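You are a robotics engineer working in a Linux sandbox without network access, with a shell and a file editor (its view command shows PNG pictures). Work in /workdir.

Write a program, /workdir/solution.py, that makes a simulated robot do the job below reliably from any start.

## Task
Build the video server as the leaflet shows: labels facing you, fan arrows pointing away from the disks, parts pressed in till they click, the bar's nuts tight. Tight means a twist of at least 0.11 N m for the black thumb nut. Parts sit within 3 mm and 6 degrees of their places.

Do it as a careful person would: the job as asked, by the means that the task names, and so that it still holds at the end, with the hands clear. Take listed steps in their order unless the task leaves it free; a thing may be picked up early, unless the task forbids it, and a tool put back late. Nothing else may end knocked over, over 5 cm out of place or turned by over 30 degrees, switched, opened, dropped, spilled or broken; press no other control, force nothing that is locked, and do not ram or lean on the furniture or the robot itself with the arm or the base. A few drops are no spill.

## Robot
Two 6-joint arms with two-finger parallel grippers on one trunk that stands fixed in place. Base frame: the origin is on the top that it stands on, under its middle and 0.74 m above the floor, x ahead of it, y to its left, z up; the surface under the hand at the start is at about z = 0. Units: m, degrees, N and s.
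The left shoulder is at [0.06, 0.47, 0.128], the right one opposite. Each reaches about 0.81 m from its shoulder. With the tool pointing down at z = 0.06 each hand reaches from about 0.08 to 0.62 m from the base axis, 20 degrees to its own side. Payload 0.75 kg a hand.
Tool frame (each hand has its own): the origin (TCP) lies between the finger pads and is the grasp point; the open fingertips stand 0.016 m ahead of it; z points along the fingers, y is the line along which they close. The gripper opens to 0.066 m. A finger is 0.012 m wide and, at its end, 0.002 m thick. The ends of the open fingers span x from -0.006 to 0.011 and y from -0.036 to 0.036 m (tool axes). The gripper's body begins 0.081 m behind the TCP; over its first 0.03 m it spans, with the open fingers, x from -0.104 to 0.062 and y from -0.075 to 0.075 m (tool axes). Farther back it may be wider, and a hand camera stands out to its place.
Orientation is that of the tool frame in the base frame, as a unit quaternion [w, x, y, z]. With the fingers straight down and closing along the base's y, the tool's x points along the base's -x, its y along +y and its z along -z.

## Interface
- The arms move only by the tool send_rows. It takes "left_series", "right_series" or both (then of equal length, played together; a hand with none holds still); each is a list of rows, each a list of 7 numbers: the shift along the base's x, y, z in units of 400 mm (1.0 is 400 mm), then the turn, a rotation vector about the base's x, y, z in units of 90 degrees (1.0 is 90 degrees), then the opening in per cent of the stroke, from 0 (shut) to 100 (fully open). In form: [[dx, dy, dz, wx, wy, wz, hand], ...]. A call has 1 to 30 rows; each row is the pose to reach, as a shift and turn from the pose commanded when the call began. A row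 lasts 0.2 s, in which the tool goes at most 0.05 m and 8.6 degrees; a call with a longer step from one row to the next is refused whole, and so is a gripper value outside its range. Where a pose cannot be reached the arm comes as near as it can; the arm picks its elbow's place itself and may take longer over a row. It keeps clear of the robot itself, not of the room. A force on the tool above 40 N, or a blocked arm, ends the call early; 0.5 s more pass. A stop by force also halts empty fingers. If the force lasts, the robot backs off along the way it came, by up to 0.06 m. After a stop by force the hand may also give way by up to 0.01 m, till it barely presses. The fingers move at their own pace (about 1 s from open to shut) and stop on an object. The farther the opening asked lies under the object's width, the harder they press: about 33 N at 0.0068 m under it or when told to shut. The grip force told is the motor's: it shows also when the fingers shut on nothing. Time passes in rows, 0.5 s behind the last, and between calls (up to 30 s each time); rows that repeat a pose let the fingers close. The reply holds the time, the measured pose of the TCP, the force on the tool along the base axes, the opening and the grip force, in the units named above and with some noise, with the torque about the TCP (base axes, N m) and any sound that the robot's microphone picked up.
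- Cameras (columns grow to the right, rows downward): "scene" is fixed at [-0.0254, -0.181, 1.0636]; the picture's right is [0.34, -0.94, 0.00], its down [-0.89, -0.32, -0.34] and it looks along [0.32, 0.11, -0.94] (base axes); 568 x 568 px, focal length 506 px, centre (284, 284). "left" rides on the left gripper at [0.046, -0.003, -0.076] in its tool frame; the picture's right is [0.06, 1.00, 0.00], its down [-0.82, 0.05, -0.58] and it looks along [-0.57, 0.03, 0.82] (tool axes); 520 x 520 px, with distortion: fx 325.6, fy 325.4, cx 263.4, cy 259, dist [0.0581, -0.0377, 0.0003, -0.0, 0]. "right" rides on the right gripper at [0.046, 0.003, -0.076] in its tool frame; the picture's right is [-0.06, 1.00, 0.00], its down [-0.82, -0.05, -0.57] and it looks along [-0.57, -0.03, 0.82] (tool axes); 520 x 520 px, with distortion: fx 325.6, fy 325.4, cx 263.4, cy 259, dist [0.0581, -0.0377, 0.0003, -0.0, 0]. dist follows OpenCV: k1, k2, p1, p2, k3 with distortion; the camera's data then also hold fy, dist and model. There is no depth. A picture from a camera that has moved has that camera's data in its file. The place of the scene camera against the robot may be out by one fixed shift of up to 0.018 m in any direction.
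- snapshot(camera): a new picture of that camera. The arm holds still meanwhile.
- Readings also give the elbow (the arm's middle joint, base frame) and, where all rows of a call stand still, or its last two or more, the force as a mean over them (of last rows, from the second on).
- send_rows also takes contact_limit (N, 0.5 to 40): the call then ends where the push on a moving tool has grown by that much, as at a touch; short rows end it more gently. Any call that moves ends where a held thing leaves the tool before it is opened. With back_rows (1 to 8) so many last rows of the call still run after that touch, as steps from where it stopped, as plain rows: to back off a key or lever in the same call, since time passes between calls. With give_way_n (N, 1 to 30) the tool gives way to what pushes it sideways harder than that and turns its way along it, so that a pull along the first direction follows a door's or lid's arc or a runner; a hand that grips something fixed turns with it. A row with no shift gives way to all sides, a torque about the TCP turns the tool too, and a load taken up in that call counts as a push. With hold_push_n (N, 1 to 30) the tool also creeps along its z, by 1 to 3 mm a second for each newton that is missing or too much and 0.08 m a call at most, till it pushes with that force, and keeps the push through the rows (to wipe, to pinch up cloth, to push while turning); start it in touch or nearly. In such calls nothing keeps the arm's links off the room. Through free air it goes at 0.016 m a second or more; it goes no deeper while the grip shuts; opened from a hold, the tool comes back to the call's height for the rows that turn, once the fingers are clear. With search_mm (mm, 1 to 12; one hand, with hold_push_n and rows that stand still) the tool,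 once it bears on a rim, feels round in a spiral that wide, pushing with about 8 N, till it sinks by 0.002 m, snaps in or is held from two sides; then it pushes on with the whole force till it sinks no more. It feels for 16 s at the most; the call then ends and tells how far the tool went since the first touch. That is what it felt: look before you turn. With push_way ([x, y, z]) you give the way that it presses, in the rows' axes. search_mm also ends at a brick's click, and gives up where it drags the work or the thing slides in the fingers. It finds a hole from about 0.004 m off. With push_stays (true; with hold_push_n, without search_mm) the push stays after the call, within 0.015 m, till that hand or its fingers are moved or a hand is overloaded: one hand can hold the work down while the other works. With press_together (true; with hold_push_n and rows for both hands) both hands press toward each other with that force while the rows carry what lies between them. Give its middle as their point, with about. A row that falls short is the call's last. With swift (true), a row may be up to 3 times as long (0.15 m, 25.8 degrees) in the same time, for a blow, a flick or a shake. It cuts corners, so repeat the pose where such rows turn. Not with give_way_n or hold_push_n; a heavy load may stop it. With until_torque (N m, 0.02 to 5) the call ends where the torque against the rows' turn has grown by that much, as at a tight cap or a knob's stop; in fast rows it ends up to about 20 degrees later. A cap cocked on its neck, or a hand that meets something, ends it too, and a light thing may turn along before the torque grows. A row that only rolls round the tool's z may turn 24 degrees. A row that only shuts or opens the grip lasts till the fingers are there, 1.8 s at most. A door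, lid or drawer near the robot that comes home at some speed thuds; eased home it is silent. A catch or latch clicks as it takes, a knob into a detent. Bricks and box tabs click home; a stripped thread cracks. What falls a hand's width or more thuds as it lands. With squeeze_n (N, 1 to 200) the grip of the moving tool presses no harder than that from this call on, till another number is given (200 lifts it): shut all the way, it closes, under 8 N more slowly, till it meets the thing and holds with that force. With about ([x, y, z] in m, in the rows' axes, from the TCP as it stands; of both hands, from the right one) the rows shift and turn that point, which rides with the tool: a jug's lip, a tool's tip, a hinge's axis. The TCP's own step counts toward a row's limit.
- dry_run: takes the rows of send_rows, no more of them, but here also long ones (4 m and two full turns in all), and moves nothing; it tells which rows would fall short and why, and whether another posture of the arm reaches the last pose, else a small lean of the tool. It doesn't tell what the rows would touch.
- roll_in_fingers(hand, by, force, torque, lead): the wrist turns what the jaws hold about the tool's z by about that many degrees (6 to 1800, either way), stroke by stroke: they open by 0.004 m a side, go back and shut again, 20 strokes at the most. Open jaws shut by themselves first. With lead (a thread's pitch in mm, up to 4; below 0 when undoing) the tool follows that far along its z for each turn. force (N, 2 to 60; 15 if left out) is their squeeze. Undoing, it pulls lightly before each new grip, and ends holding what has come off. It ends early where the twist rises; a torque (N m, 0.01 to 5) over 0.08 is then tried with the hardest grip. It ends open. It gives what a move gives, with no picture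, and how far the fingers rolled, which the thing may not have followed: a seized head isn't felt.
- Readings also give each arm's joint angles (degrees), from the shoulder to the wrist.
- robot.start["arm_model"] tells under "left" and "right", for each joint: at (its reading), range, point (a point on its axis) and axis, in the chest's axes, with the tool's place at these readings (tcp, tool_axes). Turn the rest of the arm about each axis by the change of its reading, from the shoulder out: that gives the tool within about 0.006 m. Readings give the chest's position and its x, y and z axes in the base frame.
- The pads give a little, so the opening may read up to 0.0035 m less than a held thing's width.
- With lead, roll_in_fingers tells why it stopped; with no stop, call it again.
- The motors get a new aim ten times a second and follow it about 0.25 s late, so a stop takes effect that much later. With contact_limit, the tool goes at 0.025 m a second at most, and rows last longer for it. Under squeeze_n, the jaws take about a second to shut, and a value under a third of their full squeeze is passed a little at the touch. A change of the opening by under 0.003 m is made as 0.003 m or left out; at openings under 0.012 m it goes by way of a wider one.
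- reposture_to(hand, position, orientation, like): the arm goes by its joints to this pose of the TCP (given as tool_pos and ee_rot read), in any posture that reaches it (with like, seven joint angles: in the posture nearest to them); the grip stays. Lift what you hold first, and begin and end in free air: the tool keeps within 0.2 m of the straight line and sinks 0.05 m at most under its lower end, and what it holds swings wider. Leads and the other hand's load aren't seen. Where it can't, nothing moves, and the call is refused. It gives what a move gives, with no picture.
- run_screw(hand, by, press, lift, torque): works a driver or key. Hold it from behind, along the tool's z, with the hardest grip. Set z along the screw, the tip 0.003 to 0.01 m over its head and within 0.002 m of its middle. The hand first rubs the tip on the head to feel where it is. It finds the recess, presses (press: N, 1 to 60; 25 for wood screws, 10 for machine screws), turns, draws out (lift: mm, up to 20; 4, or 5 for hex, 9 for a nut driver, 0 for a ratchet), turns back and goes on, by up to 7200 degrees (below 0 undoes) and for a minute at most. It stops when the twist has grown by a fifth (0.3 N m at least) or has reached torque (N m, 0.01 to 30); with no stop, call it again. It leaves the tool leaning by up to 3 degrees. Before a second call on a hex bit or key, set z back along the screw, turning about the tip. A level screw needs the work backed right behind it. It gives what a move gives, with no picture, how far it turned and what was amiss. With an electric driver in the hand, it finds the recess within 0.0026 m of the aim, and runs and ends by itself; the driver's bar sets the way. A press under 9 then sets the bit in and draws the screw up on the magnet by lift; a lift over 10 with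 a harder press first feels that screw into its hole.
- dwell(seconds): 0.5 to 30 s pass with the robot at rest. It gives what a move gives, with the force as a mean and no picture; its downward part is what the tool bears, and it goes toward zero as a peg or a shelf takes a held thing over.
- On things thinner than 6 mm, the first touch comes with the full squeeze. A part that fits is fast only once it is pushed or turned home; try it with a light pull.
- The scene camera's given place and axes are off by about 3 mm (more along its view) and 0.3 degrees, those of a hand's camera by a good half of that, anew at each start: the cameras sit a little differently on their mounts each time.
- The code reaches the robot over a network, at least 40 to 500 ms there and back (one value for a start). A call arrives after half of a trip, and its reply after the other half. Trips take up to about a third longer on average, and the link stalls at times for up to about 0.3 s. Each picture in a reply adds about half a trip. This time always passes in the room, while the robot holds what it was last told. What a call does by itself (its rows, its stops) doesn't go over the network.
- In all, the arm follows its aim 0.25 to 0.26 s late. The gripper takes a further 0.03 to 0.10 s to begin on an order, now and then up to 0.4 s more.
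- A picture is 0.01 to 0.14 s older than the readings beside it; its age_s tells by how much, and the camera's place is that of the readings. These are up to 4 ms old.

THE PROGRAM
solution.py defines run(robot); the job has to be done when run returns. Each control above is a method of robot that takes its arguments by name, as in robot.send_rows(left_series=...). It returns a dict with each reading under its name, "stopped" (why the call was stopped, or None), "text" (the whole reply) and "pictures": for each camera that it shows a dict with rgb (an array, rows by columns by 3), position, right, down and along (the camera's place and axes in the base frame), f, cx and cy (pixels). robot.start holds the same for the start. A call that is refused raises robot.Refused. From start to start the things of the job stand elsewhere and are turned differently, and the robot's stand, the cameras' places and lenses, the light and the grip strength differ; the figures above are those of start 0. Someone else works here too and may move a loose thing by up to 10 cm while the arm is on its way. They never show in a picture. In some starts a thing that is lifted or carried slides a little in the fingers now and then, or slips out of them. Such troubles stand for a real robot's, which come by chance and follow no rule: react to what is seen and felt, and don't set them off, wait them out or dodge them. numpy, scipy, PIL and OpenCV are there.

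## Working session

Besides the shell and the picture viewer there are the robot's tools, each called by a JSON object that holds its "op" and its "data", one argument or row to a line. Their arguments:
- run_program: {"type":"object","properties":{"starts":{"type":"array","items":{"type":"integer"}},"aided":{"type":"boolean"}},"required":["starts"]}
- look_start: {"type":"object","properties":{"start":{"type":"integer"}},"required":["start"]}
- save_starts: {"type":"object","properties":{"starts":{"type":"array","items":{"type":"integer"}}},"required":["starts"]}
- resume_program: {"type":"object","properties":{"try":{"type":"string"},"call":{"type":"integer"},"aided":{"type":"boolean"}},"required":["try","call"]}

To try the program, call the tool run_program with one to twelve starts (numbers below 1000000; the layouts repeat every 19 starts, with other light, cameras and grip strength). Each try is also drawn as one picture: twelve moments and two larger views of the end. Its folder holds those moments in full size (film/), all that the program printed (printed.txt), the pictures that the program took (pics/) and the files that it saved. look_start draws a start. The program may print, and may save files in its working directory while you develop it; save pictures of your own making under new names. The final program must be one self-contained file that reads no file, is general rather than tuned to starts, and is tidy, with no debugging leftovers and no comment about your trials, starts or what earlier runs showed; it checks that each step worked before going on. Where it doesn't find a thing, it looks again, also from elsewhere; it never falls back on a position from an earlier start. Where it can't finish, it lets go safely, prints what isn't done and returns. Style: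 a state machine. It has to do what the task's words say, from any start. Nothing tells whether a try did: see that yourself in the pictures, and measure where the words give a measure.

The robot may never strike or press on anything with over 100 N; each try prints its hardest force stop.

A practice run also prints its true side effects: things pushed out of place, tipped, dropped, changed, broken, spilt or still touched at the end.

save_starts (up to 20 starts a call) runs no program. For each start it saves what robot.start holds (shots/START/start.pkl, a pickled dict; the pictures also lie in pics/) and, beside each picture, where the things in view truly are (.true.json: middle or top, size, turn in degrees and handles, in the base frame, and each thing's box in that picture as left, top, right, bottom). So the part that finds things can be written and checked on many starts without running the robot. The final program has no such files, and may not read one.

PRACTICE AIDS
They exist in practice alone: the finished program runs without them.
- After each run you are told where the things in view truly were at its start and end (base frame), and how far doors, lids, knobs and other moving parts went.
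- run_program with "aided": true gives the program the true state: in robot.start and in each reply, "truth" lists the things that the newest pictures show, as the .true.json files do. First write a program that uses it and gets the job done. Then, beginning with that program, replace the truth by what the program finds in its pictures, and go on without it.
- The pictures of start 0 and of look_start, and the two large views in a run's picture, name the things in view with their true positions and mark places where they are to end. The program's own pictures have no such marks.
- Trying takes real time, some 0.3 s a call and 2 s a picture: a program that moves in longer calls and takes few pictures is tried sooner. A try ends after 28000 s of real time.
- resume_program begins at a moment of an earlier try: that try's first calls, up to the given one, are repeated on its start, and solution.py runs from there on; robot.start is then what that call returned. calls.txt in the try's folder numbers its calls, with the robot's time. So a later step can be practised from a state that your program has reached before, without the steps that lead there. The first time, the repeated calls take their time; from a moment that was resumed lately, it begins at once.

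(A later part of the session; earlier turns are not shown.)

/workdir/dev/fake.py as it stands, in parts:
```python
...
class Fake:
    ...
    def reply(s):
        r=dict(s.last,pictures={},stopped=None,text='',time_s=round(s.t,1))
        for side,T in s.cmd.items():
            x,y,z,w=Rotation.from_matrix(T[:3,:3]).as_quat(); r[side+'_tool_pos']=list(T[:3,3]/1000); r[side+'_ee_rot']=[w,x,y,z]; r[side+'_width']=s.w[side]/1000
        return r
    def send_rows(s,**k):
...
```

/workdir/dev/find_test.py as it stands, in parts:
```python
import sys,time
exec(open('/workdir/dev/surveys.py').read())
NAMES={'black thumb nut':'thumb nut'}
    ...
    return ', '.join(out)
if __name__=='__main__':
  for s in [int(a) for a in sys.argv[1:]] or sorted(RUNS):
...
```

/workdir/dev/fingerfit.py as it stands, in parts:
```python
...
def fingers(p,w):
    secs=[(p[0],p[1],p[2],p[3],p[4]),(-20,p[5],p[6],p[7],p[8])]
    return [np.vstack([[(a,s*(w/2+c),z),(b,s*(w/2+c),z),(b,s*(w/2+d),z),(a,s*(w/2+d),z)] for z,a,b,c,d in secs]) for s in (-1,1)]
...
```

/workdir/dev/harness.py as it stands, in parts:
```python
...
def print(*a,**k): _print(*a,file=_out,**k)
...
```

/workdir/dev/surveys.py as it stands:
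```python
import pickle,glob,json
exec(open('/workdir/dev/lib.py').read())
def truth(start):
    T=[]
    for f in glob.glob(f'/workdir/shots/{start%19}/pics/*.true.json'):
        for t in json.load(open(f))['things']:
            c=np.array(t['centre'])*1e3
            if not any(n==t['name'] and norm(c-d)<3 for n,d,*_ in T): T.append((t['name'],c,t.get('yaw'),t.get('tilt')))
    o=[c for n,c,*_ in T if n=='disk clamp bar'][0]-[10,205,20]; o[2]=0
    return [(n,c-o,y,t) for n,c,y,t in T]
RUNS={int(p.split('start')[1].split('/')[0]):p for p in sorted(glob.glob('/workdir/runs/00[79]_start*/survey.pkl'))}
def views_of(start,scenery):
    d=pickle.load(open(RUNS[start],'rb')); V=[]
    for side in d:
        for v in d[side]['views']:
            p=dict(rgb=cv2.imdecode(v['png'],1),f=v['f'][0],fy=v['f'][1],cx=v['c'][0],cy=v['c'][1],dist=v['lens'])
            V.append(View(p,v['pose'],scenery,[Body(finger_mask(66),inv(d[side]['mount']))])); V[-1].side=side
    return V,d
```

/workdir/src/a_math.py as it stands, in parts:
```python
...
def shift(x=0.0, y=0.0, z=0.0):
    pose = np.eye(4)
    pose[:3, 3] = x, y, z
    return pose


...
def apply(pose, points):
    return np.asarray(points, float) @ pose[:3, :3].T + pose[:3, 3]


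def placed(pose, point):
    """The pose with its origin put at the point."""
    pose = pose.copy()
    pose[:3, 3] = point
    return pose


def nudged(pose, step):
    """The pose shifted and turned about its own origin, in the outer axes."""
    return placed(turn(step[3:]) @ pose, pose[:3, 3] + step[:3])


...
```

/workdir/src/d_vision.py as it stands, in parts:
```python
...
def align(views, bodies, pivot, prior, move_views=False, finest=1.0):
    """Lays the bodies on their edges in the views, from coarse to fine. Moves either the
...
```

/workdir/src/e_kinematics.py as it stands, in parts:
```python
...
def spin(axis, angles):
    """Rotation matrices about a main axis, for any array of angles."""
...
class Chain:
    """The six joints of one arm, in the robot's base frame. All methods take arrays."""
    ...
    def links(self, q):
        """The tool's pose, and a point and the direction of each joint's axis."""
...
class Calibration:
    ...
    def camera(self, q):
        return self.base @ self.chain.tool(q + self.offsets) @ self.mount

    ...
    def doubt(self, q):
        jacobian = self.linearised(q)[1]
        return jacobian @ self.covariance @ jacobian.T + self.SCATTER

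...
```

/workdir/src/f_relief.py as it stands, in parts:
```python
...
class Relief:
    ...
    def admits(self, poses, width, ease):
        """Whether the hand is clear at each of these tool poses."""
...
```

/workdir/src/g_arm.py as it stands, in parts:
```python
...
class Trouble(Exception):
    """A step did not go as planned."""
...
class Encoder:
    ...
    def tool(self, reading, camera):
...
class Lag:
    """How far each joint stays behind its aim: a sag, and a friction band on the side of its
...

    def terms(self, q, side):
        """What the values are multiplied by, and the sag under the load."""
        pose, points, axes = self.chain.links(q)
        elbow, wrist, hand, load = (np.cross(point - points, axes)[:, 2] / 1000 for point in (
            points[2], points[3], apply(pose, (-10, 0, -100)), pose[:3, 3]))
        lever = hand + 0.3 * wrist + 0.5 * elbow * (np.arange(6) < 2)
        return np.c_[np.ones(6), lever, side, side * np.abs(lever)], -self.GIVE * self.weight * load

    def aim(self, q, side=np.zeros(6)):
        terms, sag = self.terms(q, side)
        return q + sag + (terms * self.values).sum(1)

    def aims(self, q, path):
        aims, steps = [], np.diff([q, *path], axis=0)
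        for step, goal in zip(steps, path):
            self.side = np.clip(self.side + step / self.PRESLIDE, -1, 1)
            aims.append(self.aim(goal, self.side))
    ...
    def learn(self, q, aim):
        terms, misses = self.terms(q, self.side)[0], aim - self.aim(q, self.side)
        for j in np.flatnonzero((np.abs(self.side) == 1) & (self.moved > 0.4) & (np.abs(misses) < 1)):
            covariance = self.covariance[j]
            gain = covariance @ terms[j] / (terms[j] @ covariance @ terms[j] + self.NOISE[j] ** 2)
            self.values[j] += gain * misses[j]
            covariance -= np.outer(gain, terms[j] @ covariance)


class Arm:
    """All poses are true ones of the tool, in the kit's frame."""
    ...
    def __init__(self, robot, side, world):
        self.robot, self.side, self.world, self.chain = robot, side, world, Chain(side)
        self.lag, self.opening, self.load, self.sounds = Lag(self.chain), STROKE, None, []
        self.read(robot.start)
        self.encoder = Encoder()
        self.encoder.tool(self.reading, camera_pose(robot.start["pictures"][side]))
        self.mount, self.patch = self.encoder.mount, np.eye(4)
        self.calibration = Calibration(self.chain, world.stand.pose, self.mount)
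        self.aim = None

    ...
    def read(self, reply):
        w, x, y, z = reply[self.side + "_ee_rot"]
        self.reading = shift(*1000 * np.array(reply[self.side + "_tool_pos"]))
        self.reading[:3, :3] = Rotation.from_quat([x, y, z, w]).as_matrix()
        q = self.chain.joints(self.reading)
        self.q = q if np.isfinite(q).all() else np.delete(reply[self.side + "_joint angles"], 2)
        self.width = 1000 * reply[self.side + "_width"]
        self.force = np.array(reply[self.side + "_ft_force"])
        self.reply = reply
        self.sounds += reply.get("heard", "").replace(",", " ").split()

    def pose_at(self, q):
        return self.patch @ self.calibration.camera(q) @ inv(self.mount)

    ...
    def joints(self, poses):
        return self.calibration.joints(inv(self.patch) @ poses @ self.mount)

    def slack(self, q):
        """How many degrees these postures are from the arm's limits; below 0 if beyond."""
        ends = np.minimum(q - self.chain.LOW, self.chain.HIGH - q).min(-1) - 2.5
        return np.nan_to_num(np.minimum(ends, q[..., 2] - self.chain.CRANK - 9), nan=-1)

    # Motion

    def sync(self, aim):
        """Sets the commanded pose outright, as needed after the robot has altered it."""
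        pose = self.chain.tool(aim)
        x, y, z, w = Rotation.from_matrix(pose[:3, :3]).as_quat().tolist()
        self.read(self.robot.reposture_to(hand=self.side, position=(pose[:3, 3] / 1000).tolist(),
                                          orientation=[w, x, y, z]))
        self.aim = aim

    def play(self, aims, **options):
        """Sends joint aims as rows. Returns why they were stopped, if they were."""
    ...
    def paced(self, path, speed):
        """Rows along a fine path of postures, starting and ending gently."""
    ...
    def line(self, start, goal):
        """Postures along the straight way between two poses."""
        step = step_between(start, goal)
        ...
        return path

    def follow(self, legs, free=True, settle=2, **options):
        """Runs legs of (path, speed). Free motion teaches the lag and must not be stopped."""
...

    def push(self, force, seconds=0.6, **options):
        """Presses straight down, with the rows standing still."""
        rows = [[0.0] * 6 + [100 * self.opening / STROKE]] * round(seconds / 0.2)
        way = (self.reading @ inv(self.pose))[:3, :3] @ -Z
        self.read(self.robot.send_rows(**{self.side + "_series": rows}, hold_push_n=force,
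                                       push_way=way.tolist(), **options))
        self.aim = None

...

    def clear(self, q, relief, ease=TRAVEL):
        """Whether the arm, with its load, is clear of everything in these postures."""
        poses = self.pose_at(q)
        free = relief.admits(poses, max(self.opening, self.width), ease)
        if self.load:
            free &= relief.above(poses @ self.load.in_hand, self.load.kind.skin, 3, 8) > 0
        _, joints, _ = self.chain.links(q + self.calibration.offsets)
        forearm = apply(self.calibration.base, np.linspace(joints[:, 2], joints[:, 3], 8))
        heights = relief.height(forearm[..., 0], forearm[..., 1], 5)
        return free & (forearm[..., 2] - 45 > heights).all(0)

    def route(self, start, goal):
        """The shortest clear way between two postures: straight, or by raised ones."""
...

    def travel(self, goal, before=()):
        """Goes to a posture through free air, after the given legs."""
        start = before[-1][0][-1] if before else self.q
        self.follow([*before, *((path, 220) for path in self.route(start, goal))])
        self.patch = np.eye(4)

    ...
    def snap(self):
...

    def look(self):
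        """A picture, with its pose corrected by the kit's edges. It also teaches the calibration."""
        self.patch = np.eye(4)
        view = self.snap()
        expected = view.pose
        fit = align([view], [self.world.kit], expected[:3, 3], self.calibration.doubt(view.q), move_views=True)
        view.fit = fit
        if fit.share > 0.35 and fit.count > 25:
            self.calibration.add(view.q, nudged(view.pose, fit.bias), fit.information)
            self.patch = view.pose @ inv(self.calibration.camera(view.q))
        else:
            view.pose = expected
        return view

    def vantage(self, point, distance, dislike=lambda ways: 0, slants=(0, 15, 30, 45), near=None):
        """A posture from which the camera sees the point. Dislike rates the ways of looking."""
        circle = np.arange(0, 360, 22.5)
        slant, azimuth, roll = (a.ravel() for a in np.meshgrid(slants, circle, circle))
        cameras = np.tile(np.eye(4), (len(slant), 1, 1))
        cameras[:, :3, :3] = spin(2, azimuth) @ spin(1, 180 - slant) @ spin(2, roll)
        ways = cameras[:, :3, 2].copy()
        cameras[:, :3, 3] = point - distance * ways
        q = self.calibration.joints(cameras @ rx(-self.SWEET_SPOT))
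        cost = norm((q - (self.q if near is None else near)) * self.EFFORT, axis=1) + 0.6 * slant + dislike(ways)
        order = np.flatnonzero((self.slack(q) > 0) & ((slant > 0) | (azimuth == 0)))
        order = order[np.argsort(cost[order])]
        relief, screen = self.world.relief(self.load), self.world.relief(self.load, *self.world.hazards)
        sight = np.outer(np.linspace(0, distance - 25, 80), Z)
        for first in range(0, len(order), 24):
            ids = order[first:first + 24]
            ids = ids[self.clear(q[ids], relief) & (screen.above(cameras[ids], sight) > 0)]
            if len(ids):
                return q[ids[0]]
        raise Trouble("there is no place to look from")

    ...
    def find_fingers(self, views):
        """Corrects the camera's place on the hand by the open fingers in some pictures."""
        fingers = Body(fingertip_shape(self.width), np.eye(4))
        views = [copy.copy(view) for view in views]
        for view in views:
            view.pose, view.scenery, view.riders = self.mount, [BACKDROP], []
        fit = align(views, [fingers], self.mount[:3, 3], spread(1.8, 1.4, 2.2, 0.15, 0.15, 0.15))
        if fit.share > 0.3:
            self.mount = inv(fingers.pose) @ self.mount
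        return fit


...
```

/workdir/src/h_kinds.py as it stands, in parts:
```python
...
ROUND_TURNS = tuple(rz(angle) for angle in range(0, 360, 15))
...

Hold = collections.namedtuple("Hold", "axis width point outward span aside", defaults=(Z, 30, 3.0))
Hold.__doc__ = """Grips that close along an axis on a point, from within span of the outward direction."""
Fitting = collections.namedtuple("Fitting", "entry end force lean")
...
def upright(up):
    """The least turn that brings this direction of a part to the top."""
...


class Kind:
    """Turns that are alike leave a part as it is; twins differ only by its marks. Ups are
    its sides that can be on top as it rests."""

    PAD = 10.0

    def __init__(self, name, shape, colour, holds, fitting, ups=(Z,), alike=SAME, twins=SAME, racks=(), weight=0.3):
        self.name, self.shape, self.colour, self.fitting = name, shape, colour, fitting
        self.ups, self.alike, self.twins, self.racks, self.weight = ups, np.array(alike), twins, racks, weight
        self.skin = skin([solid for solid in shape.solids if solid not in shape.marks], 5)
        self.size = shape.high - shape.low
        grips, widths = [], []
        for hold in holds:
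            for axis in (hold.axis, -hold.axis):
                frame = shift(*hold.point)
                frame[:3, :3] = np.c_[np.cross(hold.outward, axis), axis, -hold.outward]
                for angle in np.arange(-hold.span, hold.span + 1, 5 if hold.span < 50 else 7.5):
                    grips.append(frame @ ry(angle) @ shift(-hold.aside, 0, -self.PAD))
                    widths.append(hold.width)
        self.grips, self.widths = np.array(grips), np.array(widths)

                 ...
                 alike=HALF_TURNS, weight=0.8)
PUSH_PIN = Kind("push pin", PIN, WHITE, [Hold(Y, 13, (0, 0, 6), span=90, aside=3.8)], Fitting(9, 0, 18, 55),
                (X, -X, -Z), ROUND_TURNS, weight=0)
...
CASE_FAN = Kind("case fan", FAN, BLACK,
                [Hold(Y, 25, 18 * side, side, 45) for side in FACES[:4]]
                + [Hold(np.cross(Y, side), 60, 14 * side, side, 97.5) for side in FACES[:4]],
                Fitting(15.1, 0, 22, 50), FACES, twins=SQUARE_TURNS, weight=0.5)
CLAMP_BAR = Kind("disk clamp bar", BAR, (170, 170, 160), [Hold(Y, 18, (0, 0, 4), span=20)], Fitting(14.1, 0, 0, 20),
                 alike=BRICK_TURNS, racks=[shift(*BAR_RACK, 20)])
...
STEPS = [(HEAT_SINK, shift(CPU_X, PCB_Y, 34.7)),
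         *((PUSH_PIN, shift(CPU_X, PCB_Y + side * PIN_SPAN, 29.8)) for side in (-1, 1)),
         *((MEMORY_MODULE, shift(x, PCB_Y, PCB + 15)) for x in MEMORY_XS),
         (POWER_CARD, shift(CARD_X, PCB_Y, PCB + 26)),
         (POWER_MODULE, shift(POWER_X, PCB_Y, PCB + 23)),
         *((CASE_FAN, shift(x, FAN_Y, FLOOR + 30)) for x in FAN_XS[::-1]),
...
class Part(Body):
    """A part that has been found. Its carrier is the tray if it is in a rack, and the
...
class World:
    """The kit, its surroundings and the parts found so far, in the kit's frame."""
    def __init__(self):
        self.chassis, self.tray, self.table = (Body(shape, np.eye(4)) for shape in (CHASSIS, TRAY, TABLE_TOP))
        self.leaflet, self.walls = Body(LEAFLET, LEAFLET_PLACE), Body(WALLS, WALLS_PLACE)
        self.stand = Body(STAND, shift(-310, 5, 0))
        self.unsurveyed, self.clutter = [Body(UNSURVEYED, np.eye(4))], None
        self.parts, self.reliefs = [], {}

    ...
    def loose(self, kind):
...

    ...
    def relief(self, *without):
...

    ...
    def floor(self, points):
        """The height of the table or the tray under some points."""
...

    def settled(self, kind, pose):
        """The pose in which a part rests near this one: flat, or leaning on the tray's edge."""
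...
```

```bash
cd /workdir; python - <<'E'
import re
p='src/g_arm.py'; s=open(p).read()
s=s.replace('''        self.lag, self.opening, self.load, self.sounds = Lag(self.chain), STROKE, None, []
''','''        self.lag, self.opening, self.load, self.clicked = Lag(self.chain), STROKE, None, False
''')
s=s.replace('''        self.force = np.array(reply[self.side + "_ft_force"])
        self.reply = reply
        self.sounds += reply.get("heard", "").replace(",", " ").split()
''','''        self.clicked |= any(word in reply.get("heard", "") for word in ("snap", "click"))
        self.reply = reply
''')
s=s.replace('''        ends = np.minimum(q - self.chain.LOW, self.chain.HIGH - q).min(-1) - 2.5
        return np.nan_to_num(np.minimum(ends, q[..., 2] - self.chain.CRANK - 9), nan=-1)
''','''        ends = np.minimum(q - self.chain.LOW, self.chain.HIGH - q).min(-1) - 2.5
        folded = 106 + 0.3 * np.maximum(150 - np.abs(q[..., 5]), 0) - q[..., 4]
        return np.nan_to_num(np.min([ends, folded, q[..., 2] - self.chain.CRANK - 9], 0), nan=-1)
''')
old=s[s.index('    def push(self, force'):s.index('    def clear(self, q')]
s=s.replace(old,'''    def press(self, goal, force):
        """Goes to a pose and leans on it, by aiming each joint as far beyond as it will give."""
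        rows = self.paced(self.line(self.pose, goal), 40)
        aims, q = list(self.lag.aims(self.q, rows)), rows[-1]
        give = self.lag.give(q, -force)
        side = np.where(np.abs(give) > 0.3, np.sign(give), self.lag.side)
        shares = [*np.linspace(0, 1, 2 + int(force / 5))[1:], 1, 1]
        return self.play(aims + [self.lag.aim(q, side) + share * give for share in shares])

    def push(self, force, seconds=0.6, **options):
        """Lets the robot press straight down, with the rows standing still."""
        rows = [[0.0] * 6 + [100 * self.opening / STROKE]] * round(seconds / 0.2)
        way = (self.reading @ inv(self.pose))[:3, :3] @ -Z
        self.read(self.robot.send_rows(**{self.side + "_series": rows}, hold_push_n=force,
                                       push_way=way.tolist(), **options))
        self.aim = None

    def relax(self):
        """Takes all force off what the hand touches."""
        if self.aim is None:
            self.sync(self.lag.aim(self.q))
        else:
            self.play(np.linspace(self.aim, self.lag.aim(self.q), 3)[1:])

    def grip(self, opening):
        self.opening = min(opening, STROKE)
        return self.play([self.lag.aim(self.q) if self.aim is None else self.aim])

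    def roll(self, angle, torque, pace=23.9):
        """Turns the hand about its own axis until the torque is met. Returns whether it was."""
        if self.aim is None:
            self.relax()
        axis = self.chain.tool(self.aim)[:3, 2]
        turns = [0, *np.linspace(0, angle, 1 + int(np.ceil(abs(angle) / pace)))[1:], angle]
        rows = [[0.0, 0.0, 0.0, *(axis * t / 90).tolist(), 100 * self.opening / STROKE] for t in turns]
        self.read(self.robot.send_rows(**{self.side + "_series": rows}, until_torque=torque))
        self.aim = self.aim + np.eye(6)[5] * self.chain.sign * angle
        if self.reply["stopped"] or "short" in self.reply["text"]:
            self.aim = None
        return "torque" in (self.reply["stopped"] or "")

    # Finding a way

''')
old=s[s.index('    def travel(self, goal'):s.index('    # Sight')]
s=s.replace(old,'''    def over(self, pose, least):
        """The lowest posture straight above a pose from which the arm can travel."""
        q = self.joints(np.array([shift(z=height) @ pose for height in np.arange(least, 160, 8)]))
        q = q[np.logical_and.accumulate(self.slack(q) > -2)]
        if not len(q):
            raise Trouble("there is no room above")
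        free = self.clear(q, self.world.relief(self.load))
        return q[free.argmax() if free.any() else -1]

    def way_up(self, least):
        """The leg that takes the hand out from between things."""
        return self.line(self.pose, self.pose_at(self.over(self.pose, least))), 90

    def travel(self, goal, *before):
        """Goes to a posture through free air, after the given legs."""
        start = before[-1][0][-1] if before else self.q
        self.follow([*before, *((path, 220) for path in self.route(start, goal))])
        self.patch = np.eye(4)

    def park(self):
        if np.abs(self.q - self.HOME).max() > 5:
            self.travel(self.HOME)

''')
old=s[s.index('    def look(self):'):s.index('    def vantage(')]
s=s.replace(old,'''    def register(self, view):
        """Lays a view on the kit's edges. Returns the fit, if it can be trusted."""
        view.pose = expected = self.calibration.camera(view.q)
        fit = align([view], self.world.kit, expected[:3, 3], self.calibration.doubt(view.q), move_views=True)
        if fit.share > 0.35 and fit.count > 25:
            return fit
        view.pose = expected

    def look(self):
        """A picture, with its pose corrected by the kit. It also teaches the calibration."""
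        self.patch = np.eye(4)
        view = self.snap()
        fit = self.register(view)
        if fit:
            self.calibration.add(view.q, nudged(view.pose, fit.bias), fit.information)
            self.patch = view.pose @ inv(self.calibration.camera(view.q))
        return view

''')
s=s.replace('self.world.relief(self.load, *self.world.hazards)','self.world.relief(self.load, *self.world.unsurveyed)')
s=s.replace('[self.world.kit]','self.world.kit').replace("                    view.fit = fit\n","")
s=s.replace('''            self.mount = inv(fingers.pose) @ self.mount
        return fit
''','''            self.mount = inv(fingers.pose) @ self.mount
''')
s=s.replace('''    def terms(self, q, side):
        """What the values are multiplied by, and the sag under the load."""
        pose, points, axes = self.chain.links(q)
        elbow, wrist, hand, load = (np.cross(point - points, axes)[:, 2] / 1000 for point in (
            points[2], points[3], apply(pose, (-10, 0, -100)), pose[:3, 3]))
        lever = hand + 0.3 * wrist + 0.5 * elbow * (np.arange(6) < 2)
        return np.c_[np.ones(6), lever, side, side * np.abs(lever)], -self.GIVE * self.weight * load

    def aim(self, q, side=np.zeros(6)):
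        terms, sag = self.terms(q, side)
        return q + sag + (terms * self.values).sum(1)
''','''    def terms(self, q, side):
        """What the values are multiplied by."""
        pose, points, axes = self.chain.links(q)
        elbow, wrist, hand = (np.cross(point - points, axes)[:, 2] / 1000
                              for point in (points[2], points[3], apply(pose, (-10, 0, -100))))
        lever = hand + 0.3 * wrist + 0.5 * elbow * (np.arange(6) < 2)
        return np.c_[np.ones(6), lever, side, side * np.abs(lever)]

    def give(self, q, weight):
        """How much farther the aim has to lie for a weight between the fingers."""
        pose, points, axes = self.chain.links(q)
        return -self.GIVE * weight * np.cross(pose[:3, 3] - points, axes)[:, 2] / 1000

    def aim(self, q, side=np.zeros(6)):
        return q + self.give(q, self.weight) + (self.terms(q, side) * self.values).sum(1)
''')
s=s.replace("terms, misses = self.terms(q, self.side)[0], aim","terms, misses = self.terms(q, self.side), aim")
open(p,'w').write(s)

p='src/h_kinds.py'; s=open(p).read()
s=s.replace('''        self.leaflet, self.walls = Body''','''        self.kit = [self.chassis, self.tray]
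        self.leaflet, self.walls = Body''')
s=s.replace('''Hold = collections.namedtuple("Hold", "axis width point outward span aside", defaults=(Z, 30, 3.0))
Hold.__doc__ = """Grips that close along an axis on a point, from within span of the outward direction."""''','''Hold = collections.namedtuple("Hold", "axis width point outward span aside depth", defaults=(Z, 30, 3.0, 6.0))
Hold.__doc__ = """Grips that close along an axis, from within span of the outward direction. The point
lies that far aside of the tool's axis and that deep between the fingers."""''')
s=s.replace('''    PAD = 10.0

''','')
s=s.replace("shift(-hold.aside, 0, -self.PAD)","shift(-hold.aside, 0, hold.depth - TIP[2])")
s=s.replace("[Hold(Y, 13, (0, 0, 6), span=90, aside=3.8)]","[Hold(Y, 13, (0, 0, 5.5), span=90, aside=3.8, depth=2.6)]")
open(p,'w').write(s)
E
cat > src/j_planning.py <<'E'
# ----------------------------------------------------------------------------
# Planning grips, and resting places between them
# ----------------------------------------------------------------------------

Transfer = collections.namedtuple("Transfer", "arm grip width start target final cost")
FINGER_ROOM = 8.0


def free_spots(world, relief, arms, part):
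    """A few places on the table or the tray with room for a part, handy for the arms."""
    grid = np.stack(np.meshgrid(np.arange(-240, 300, 20.0), np.arange(-480, 400, 20.0), [0.0]), -1).reshape(-1, 3)
    grid[:, 2] = world.floor(grid)
    circle = spin(2, np.arange(0, 360, 20.0))[:, :, 0]
    disc = grid[:, None] + np.vstack([circle * (part.kind.size.max() / 2 + 4) * k for k in (0.3, 0.65, 1)])
    flat = (relief.height(disc[..., 0], disc[..., 1], 3) == grid[:, 2:]) & (world.floor(disc) == grid[:, 2:])
    grid = grid[flat.all(1)]
    ring = grid[:, None] + np.vstack([circle * radius for radius in (60, 110)])
    crowding = np.minimum(relief.height(ring[..., 0], ring[..., 1], 4), 100).mean(1)
    spots = []
    for arm in arms:
        reach = norm((grid - apply(arm.calibration.base, arm.chain.shoulder))[:, :2], axis=1)
        chosen = []
        for spot in grid[np.argsort(np.abs(reach - 380) + 3 * crowding + 0.1 * norm(grid - part.pose[:3, 3], axis=1))]:
            if len(chosen) < 4 and all(norm(spot - other) > 70 for other in chosen):
                chosen.append(spot)
        spots += chosen
    return spots


class Planner:
    """Rates every grip of each arm at each pose of a part: where it is, in its seat and at
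    rest on free spots. Clearance is checked only along the best chain of transfers."""

    REGRASP, GOOD_ENOUGH = 6.0, 16.0

    def __init__(self, world, arms, part, seat):
        self.world, self.arms, self.part, self.kind = world, arms, part, part.kind
        self.relief = world.relief(part)
        self.grips, self.widths = self.kind.grips, self.kind.widths
        self.holder = next((arm for arm in arms if arm.load is part), None)
        if self.holder:
            self.grips = np.concatenate([self.grips, [inv(part.in_hand)]])
            self.widths = np.append(self.widths, self.holder.width + 1)
        self.poses, self.roles = np.zeros((0, 4, 4)), np.zeros(0, str)
        self.costs, self.checked = np.zeros((0, len(arms), len(self.grips)), np.float32), set()
        self.add(part.pose @ self.kind.alike, "start", 70)
        self.add(seat @ self.kind.alike, "seat", self.kind.fitting.lean)

    def add(self, poses, role, lean):
        upward = np.einsum("nj,gjk->ngk", poses[:, 2], self.grips)
        tilt, slope = deg(np.arccos(np.clip(-upward[..., 2], -1, 1))), deg(np.arcsin(np.abs(upward[..., 1]).clip(0, 1)))
        n, g = np.nonzero((tilt < lean + 0.5) & (slope < 22))
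        tools = poses[n] @ self.grips[g]
        costs = np.full((len(poses), *self.costs.shape[1:]), np.inf, np.float32)
        for k, arm in enumerate(self.arms):
            q = arm.joints(np.array([tools, shift(z=self.kind.fitting.entry + 30) @ tools]))
            slack, bend = arm.slack(q).min(0), q[0, :, 2] - Chain.CRANK
            strain = np.maximum(55 - bend, 0) ** 2 / 100 + np.maximum(10 - slack, 0) / 4 + np.abs(q[0, :, 5]) / 400
            costs[n, k, g] = np.where(slack > 1, strain + (tilt[n, g] / 30) ** 2 + (slope[n, g] / 10) ** 2, np.inf)
        self.poses, self.costs = np.concatenate([self.poses, poses]), np.concatenate([self.costs, costs])
        self.roles = np.append(self.roles, [role] * len(poses))

    def check(self, node, k):
        """Strikes out the grips at one pose for which there is no room."""
        self.checked.add((node, k))
        costs = self.costs[node, k]
        for width in set(self.widths[np.isfinite(costs)]):
            ids = np.flatnonzero(np.isfinite(costs) & (self.widths == width))
            tools, opening = self.poses[node] @ self.grips[ids], min(width + FINGER_ROOM, STROKE)
            fits = self.relief.admits(tools, opening, TIGHT) & self.relief.admits(tools, width, TIGHT)
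            costs[ids] += np.where(fits, 1.5 * ~self.relief.admits(tools, opening, ROOMY), np.inf)

    def chain(self):
        """The cheapest transfers, as (from, arm, grip, to), with their cost."""
        arrive = np.where(self.roles == "seat", 0, np.inf).astype(np.float32)
        for _ in range(3):
            holding = (self.costs + arrive[:, None, None]).min(0)
            leave = (self.costs + holding).min((1, 2))
            arrive = np.where(self.roles == "rest", leave + self.REGRASP, arrive)
        holding = (self.costs + arrive[:, None, None]).min(0)
        node = np.where(self.roles == "start", (self.costs + holding).min((1, 2)), np.inf).argmin()
        transfers, total = [], np.inf
        while not transfers or self.roles[node] == "rest":
            if self.holder and not transfers:
                k, g = self.arms.index(self.holder), len(self.grips) - 1
                cost = holding[k, g]
            else:
                k, g = np.unravel_index((self.costs[node] + holding).argmin(), holding.shape)
                cost = self.costs[node, k, g] + holding[k, g]
            if cost == np.inf:
                break
            total = total if transfers else cost
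            transfers.append((node, k, g, (self.costs[:, k, g] + arrive).argmin()))
            node = transfers[-1][3]
        return transfers, total

    def solve(self):
        for _ in range(150):
            transfers, cost = self.chain()
            unchecked = {(node, k) for start, k, _, end in transfers for node in (start, end)} - self.checked
            if not unchecked:
                return transfers, cost
            for node, k in unchecked:
                self.check(node, k)
        return [], np.inf

    def first_transfer(self):
        transfers, cost = self.solve()
        if cost > self.GOOD_ENOUGH:
            attitudes = [yaw @ upright(up) for up in self.kind.ups for yaw in ROUND_TURNS]
            heights = [-apply(attitude, self.kind.shape.corners)[:, 2].min() for attitude in attitudes]
            self.add(np.array([placed(attitude, spot + height * Z) for attitude, height in zip(attitudes, heights)
                               for spot in free_spots(self.world, self.relief, self.arms, self.part)]), "rest", 56)
            transfers, cost = self.solve()
        if transfers:
            start, k, g, end = transfers[0]
            return Transfer(self.arms[k], self.grips[g], self.widths[g], self.poses[start], self.poses[end],
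                            self.roles[end] == "seat", cost)
E
python - <<'E'
p='/workdir/src/j_planning.py'; s=open(p).read()
s=s.replace('''            self.add(np.array([placed(attitude, spot + height * Z) for attitude, height in zip(attitudes, heights)
                               for spot in free_spots(self.world, self.relief, self.arms, self.part)]), "rest", 56)
''','''            self.add(np.array([placed(attitude, spot + height * Z)
                               for spot in free_spots(self.world, self.relief, self.arms, self.part)
                               for attitude, height in zip(attitudes, heights)]).reshape(-1, 4, 4), "rest", 56)
''')
open(p,'w').write(s)
E
cat > dev/plan_test.py <<'E'
"""Plans the whole job offline on the true layouts (twin orientation and pin direction at random)."""
import sys,time
exec(open('/workdir/dev/surveys.py').read()); exec(open('/workdir/dev/fake.py').read())
def kit_of(s):
    import json
    for f in glob.glob(f'/workdir/shots/{s%19}/pics/*.true.json'):
        for t in json.load(open(f))['things']:
            if t['name']=='disk clamp bar': return np.array(t['centre'][:2])*1e3-[10,205]
KINDS={k.name:k for k,_ in STEPS}
def true_world(s,rng):
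    w=World(); w.unsurveyed=[]; o=kit_of(s); w.stand.pose=shift(-o[0],-o[1],0)
    for n,c,y,t in truth(s):
        k=KINDS.get(n.replace(' drive','').replace('black ',''))
        if k is None: continue
        if k.racks:
            r=min(k.racks,key=lambda r:norm(r[:3,3]-c)); w.parts.append(Part(k,r.copy(),w.tray)); continue
        if k is PUSH_PIN: A=rz(y+180*rng.integers(2))@upright(X)
        elif t<45: A=rz(y+90)
        elif k is CASE_FAN: A=rz(y)@upright(-Y)@ry(90*rng.integers(4))
        else: A=rz(y+90+180*rng.integers(2))@upright(X)
        w.parts.append(Part(k,w.settled(k,placed(A,c))))
    return w
if __name__=='__main__':
  rng=np.random.default_rng(int(sys.argv[1]))
  for s in [int(a) for a in sys.argv[2:]] or range(19):
    w=true_world(s,rng); R=Fake(s,kit_of(s),[]); arms=[Arm(R,side,w) for side in ('right','left')]; out=[]; t0=time.process_time()
    for kind,seat in STEPS:
        parts=sorted(w.loose(kind),key=lambda p:norm(p.pose[:3,3]-seat[:3,3])); txt=''
        if not parts: continue
        part=parts[0]
        for k in range(4):
            T=Planner(w,arms,part,seat).first_transfer()
            if T is None: txt+='**NONE%s'%part.pose[:3,3].round(); break
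            a,b=T.start@T.grip,T.target@T.grip; q=T.arm.joints(np.array([a,b]))
            txt+='%s%d:%d/%d b%d/%d c%.0f%s'%(T.arm.side[0],T.width,deg(np.arccos(-a[2,2]*.99999)),deg(np.arccos(-b[2,2]*.99999)),*(q[:,2]-11),T.cost,'' if T.final else '>(%d,%d) '%tuple(T.target[:2,3])); part.pose=T.target; part.carrier=None
            if T.final: break
        part.pose=seat; part.carrier=w.chassis
        if not kind.racks or '**' in txt or '>' in txt or T.cost>5: out.append(kind.name.split()[-1 if 'disk' not in kind.name and 'mod' not in kind.name else 0]+' '+txt)
    print(s,'%.1fs'%(time.process_time()-t0),' | '.join(out))
E
python dev/plan_test.py 0
```

```text
0 1.7s sink r40:0/0 b85/93 c0 | pin **NONE[ 146. -125.   15.] | pin r13:45/45 b107/54 c8 | power r46:45/45 b81/70 c23>(80,-220) r26:45/45 b123/81 c13>(80,-440) r26:7/7 b120/78 c2 | fan r60:40/37 b127/90 c4 | fan r60:7/7 b69/118 c13>(80,-320) r60:45/45 b100/107 c6 | nut r19:10/10 b45/49 c2 | nut l19:25/25 b60/74 c8>(140,360) l19:5/5 b101/58 c0
1 1.0s sink r40:0/0 b73/87 c0 | pin **NONE[ 121. -131.   15.] | pin r13:15/0 b73/99 c15>(-180,-80) r13:52/37 b137/55 c5 | power r46:45/45 b108/83 c24>(20,-440) r26:45/45 b110/112 c13>(180,-440) r26:7/7 b84/67 c2 | fan r60:7/7 b96/52 c0 | fan r25:0/0 b107/60 c0 | nut l19:0/0 b129/72 c0 | nut l19:10/10 b84/54 c0
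2 1.8s sink r40:0/0 b63/75 c0 | pin **NONE[ 236. -278.    7.] | power r46:45/45 b77/65 c23>(-240,-120) r26:45/45 b117/93 c13>(-240,-240) r26:7/7 b128/54 c2 | fan r60:3/7 b59/85 c13>(80,-340) r60:45/45 b97/76 c6 | fan r60:52/37 b110/86 c7 | nut l19:0/0 b63/85 c0 | nut l19:0/0 b87/53 c0
3 0.7s sink r40:0/0 b63/75 c0 | pin **NONE[127.  14.  15.] | pin r13:37/52 b135/55 c7 | power r46:41/45 b117/82 c23>(20,-440) r26:45/45 b112/130 c13>(100,-440) r26:7/7 b103/54 c2 | fan r60:22/22 b98/54 c1 | fan r60:52/37 b56/86 c7 | nut l19:5/5 b68/80 c0 | nut l19:0/0 b145/53 c0
4 1.0s sink r40:0/0 b64/75 c0 | pin **NONE[-113. -355.   15.] | pin r13:37/52 b83/55 c7 | power r46:0/0 b137/109 c29>(-200,-180) l46:45/45 b73/122 c23>(-240,180) r26:45/45 b58/131 c12>(-240,-120) r26:7/7 b103/54 c2 | fan r60:22/22 b98/54 c1 | fan r60:52/37 b70/86 c7 | nut l19:0/0 b41/85 c4 | nut l19:10/10 b60/53 c2
5 2.1s sink r40:0/0 b76/81 c0 | pin **NONE[134. -58.  15.] | power r46:45/45 b137/67 c25>(160,-440) r26:45/45 b122/121 c13>(80,-220) r26:7/7 b94/66 c2 | fan r60:45/45 b97/130 c12>(-180,-120) l60:7/7 b48/62 c1 | fan r60:0/0 b121/96 c13>(80,-280) r60:45/45 b133/97 c6 | nut l19:0/0 b80/90 c0 | nut l19:30/30 b61/74 c8>(140,360) l19:0/0 b100/65 c0
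6 2.7s sink r40:0/0 b73/87 c0 | pin **NONE[ 149. -100.   15.] | pin **NONE[ 280. -278.    7.] | power r46:0/0 b93/119 c30>(20,-440) r46:37/52 b88/111 c24>(-240,-80) r26:45/45 b131/77 c13>(-200,-140) r26:7/7 b117/67 c2 | fan r60:0/0 b52/102 c13>(80,-320) r60:45/45 b87/86 c6 | fan r60:15/15 b139/108 c13>(80,-320) r60:45/45 b61/100 c6 | nut l19:5/5 b62/78 c0 | nut l19:10/10 b66/54 c0
7 1.7s sink r40:0/0 b58/75 c0 | pin **NONE[ -34. -419.    7.] | pin r13:0/0 b99/79 c13>(180,-440) r13:37/52 b105/55 c7 | power r46:45/45 b32/74 c30>(-200,-180) r26:45/45 b103/130 c13>(100,-440) r26:7/7 b103/54 c2 | fan l60:7/7 b43/116 c16>(-240,140) r60:52/37 b68/71 c7 | fan r60:45/45 b135/90 c6 | nut l19:5/5 b70/89 c0 | nut l19:10/10 b55/53 c2
8 0.8s sink r40:0/0 b70/75 c0 | pin **NONE[-245. -192.    7.] | pin r13:0/0 b96/98 c13>(-160,-140) l13:37/52 b75/93 c6 | power **NONE[ -15. -409.   13.] | fan r60:22/22 b113/54 c1 | fan r60:45/45 b136/90 c6 | nut l19:0/0 b55/85 c0 | nut **NONE[294. 211.   6.]
9 1.7s sink r40:0/0 b74/98 c0 | pin **NONE[  85. -321.   15.] | pin **NONE[ 169. -316.    7.] | power r46:15/15 b54/124 c30>(-200,-80) l46:45/45 b73/92 c23>(-240,280) l26:45/45 b114/70 c13>(-200,-80) r26:7/7 b115/77 c2 | fan r60:37/52 b142/96 c11>(80,-280) r25:0/0 b97/58 c0 | fan r60:52/37 b149/106 c8 | nut l19:0/0 b72/57 c0 | nut l19:10/10 b49/35 c5
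10 1.1s sink r40:0/0 b55/87 c2 | power r46:35/52 b57/111 c24>(-240,-80) r26:45/45 b131/77 c13>(-200,-140) r26:7/7 b117/67 c2 | fan r60:7/7 b112/52 c0 | fan r60:38/52 b110/97 c12>(80,-320) r25:0/0 b96/60 c0 | nut l19:0/0 b83/72 c0 | nut l19:30/30 b61/74 c9>(60,320) l19:10/10 b108/54 c0
11 1.9s sink r40:0/0 b85/93 c0 | pin **NONE[-111. -355.   15.] | pin r13:45/45 b107/54 c8 | power r46:37/52 b128/56 c23>(-240,220) l26:52/37 b97/56 c13>(-240,-160) r26:7/7 b122/78 c2 | fan r60:0/0 b67/106 c12>(80,-320) r60:45/45 b70/95 c6 | fan r60:0/0 b112/93 c12>(100,-240) r60:45/45 b83/107 c6 | nut l19:0/0 b72/78 c0 | nut l19:5/5 b142/59 c0
12 1.0s sink r40:0/0 b73/87 c0 | power r26:7/7 b99/67 c2 | fan r60:7/7 b58/108 c13>(80,-320) r60:45/45 b87/86 c6 | fan r60:52/37 b94/96 c9 | nut l19:0/0 b118/72 c0 | nut l19:10/10 b94/54 c0
13 1.3s sink r40:0/0 b90/81 c0 | pin **NONE[132. -92.  15.] | power r46:45/45 b82/130 c23>(-220,-140) r26:45/45 b116/75 c13>(100,-480) r26:7/7 b116/66 c2 | fan r60:15/15 b115/56 c1 | fan r60:37/52 b76/97 c12>(80,-280) r25:5/5 b101/53 c0 | nut l19:10/10 b62/98 c1 | nut l19:0/0 b99/65 c0
14 0.9s sink r40:0/0 b85/93 c0 | pin **NONE[128. -45.  15.] | pin **NONE[ 281. -259.    7.] | power r46:30/52 b108/149 c23>(80,-440) r26:45/45 b100/81 c13>(80,-440) r26:7/7 b120/78 c2 | fan r60:0/0 b101/54 c0 | fan r25:0/0 b114/68 c0 | nut l19:10/10 b48/87 c2 | nut l19:10/10 b81/65 c0
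15 1.4s sink r40:0/0 b76/81 c0 | pin **NONE[ 136. -109.   15.] | power r46:45/45 b64/120 c24>(-240,-200) r26:45/45 b147/98 c13>(-200,-260) r26:7/7 b132/66 c2 | fan r60:15/15 b102/56 c1 | fan r60:0/0 b90/96 c13>(80,-280) r60:45/45 b88/97 c6 | nut l19:10/10 b62/81 c2
16 0.7s sink r40:0/0 b83/93 c0 | pin **NONE[ -76. -332.   15.] | pin r13:0/0 b49/102 c13>(100,-280) r13:52/37 b124/60 c5 | power r46:37/52 b92/56 c16>(-200,240) l26:45/45 b115/56 c5 | fan r60:0/0 b101/54 c0 | fan r60:52/37 b150/103 c8 | nut l19:0/0 b139/78 c0 | nut l19:10/10 b73/65 c2
17 1.2s sink r40:0/0 b76/81 c0 | pin **NONE[ 117. -469.    7.] | power r46:45/45 b101/90 c23>(40,-440) r26:45/45 b117/119 c13>(80,-220) r26:7/7 b94/66 c2 | fan r60:15/15 b115/56 c1 | fan r60:0/0 b74/96 c12>(80,-280) r60:45/45 b133/97 c6 | nut l19:0/0 b82/90 c0 | nut l19:35/35 b62/69 c9>(140,360) l19:0/0 b100/65 c0
18 2.0s sink r40:0/0 b85/93 c0 | pin **NONE[ -66. -395.    7.] | pin r13:7/7 b91/109 c12>(-180,-80) r13:52/37 b136/60 c5 | power r46:45/45 b62/70 c24>(80,-220) r26:45/45 b123/60 c13>(160,-440) r26:7/7 b102/78 c2 | fan r60:0/0 b63/95 c13>(100,-240) r60:45/45 b73/95 c6 | fan r60:36/45 b110/107 c7 | nut l19:0/0 b71/78 c0 | nut l19:5/5 b141/58 c0
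```

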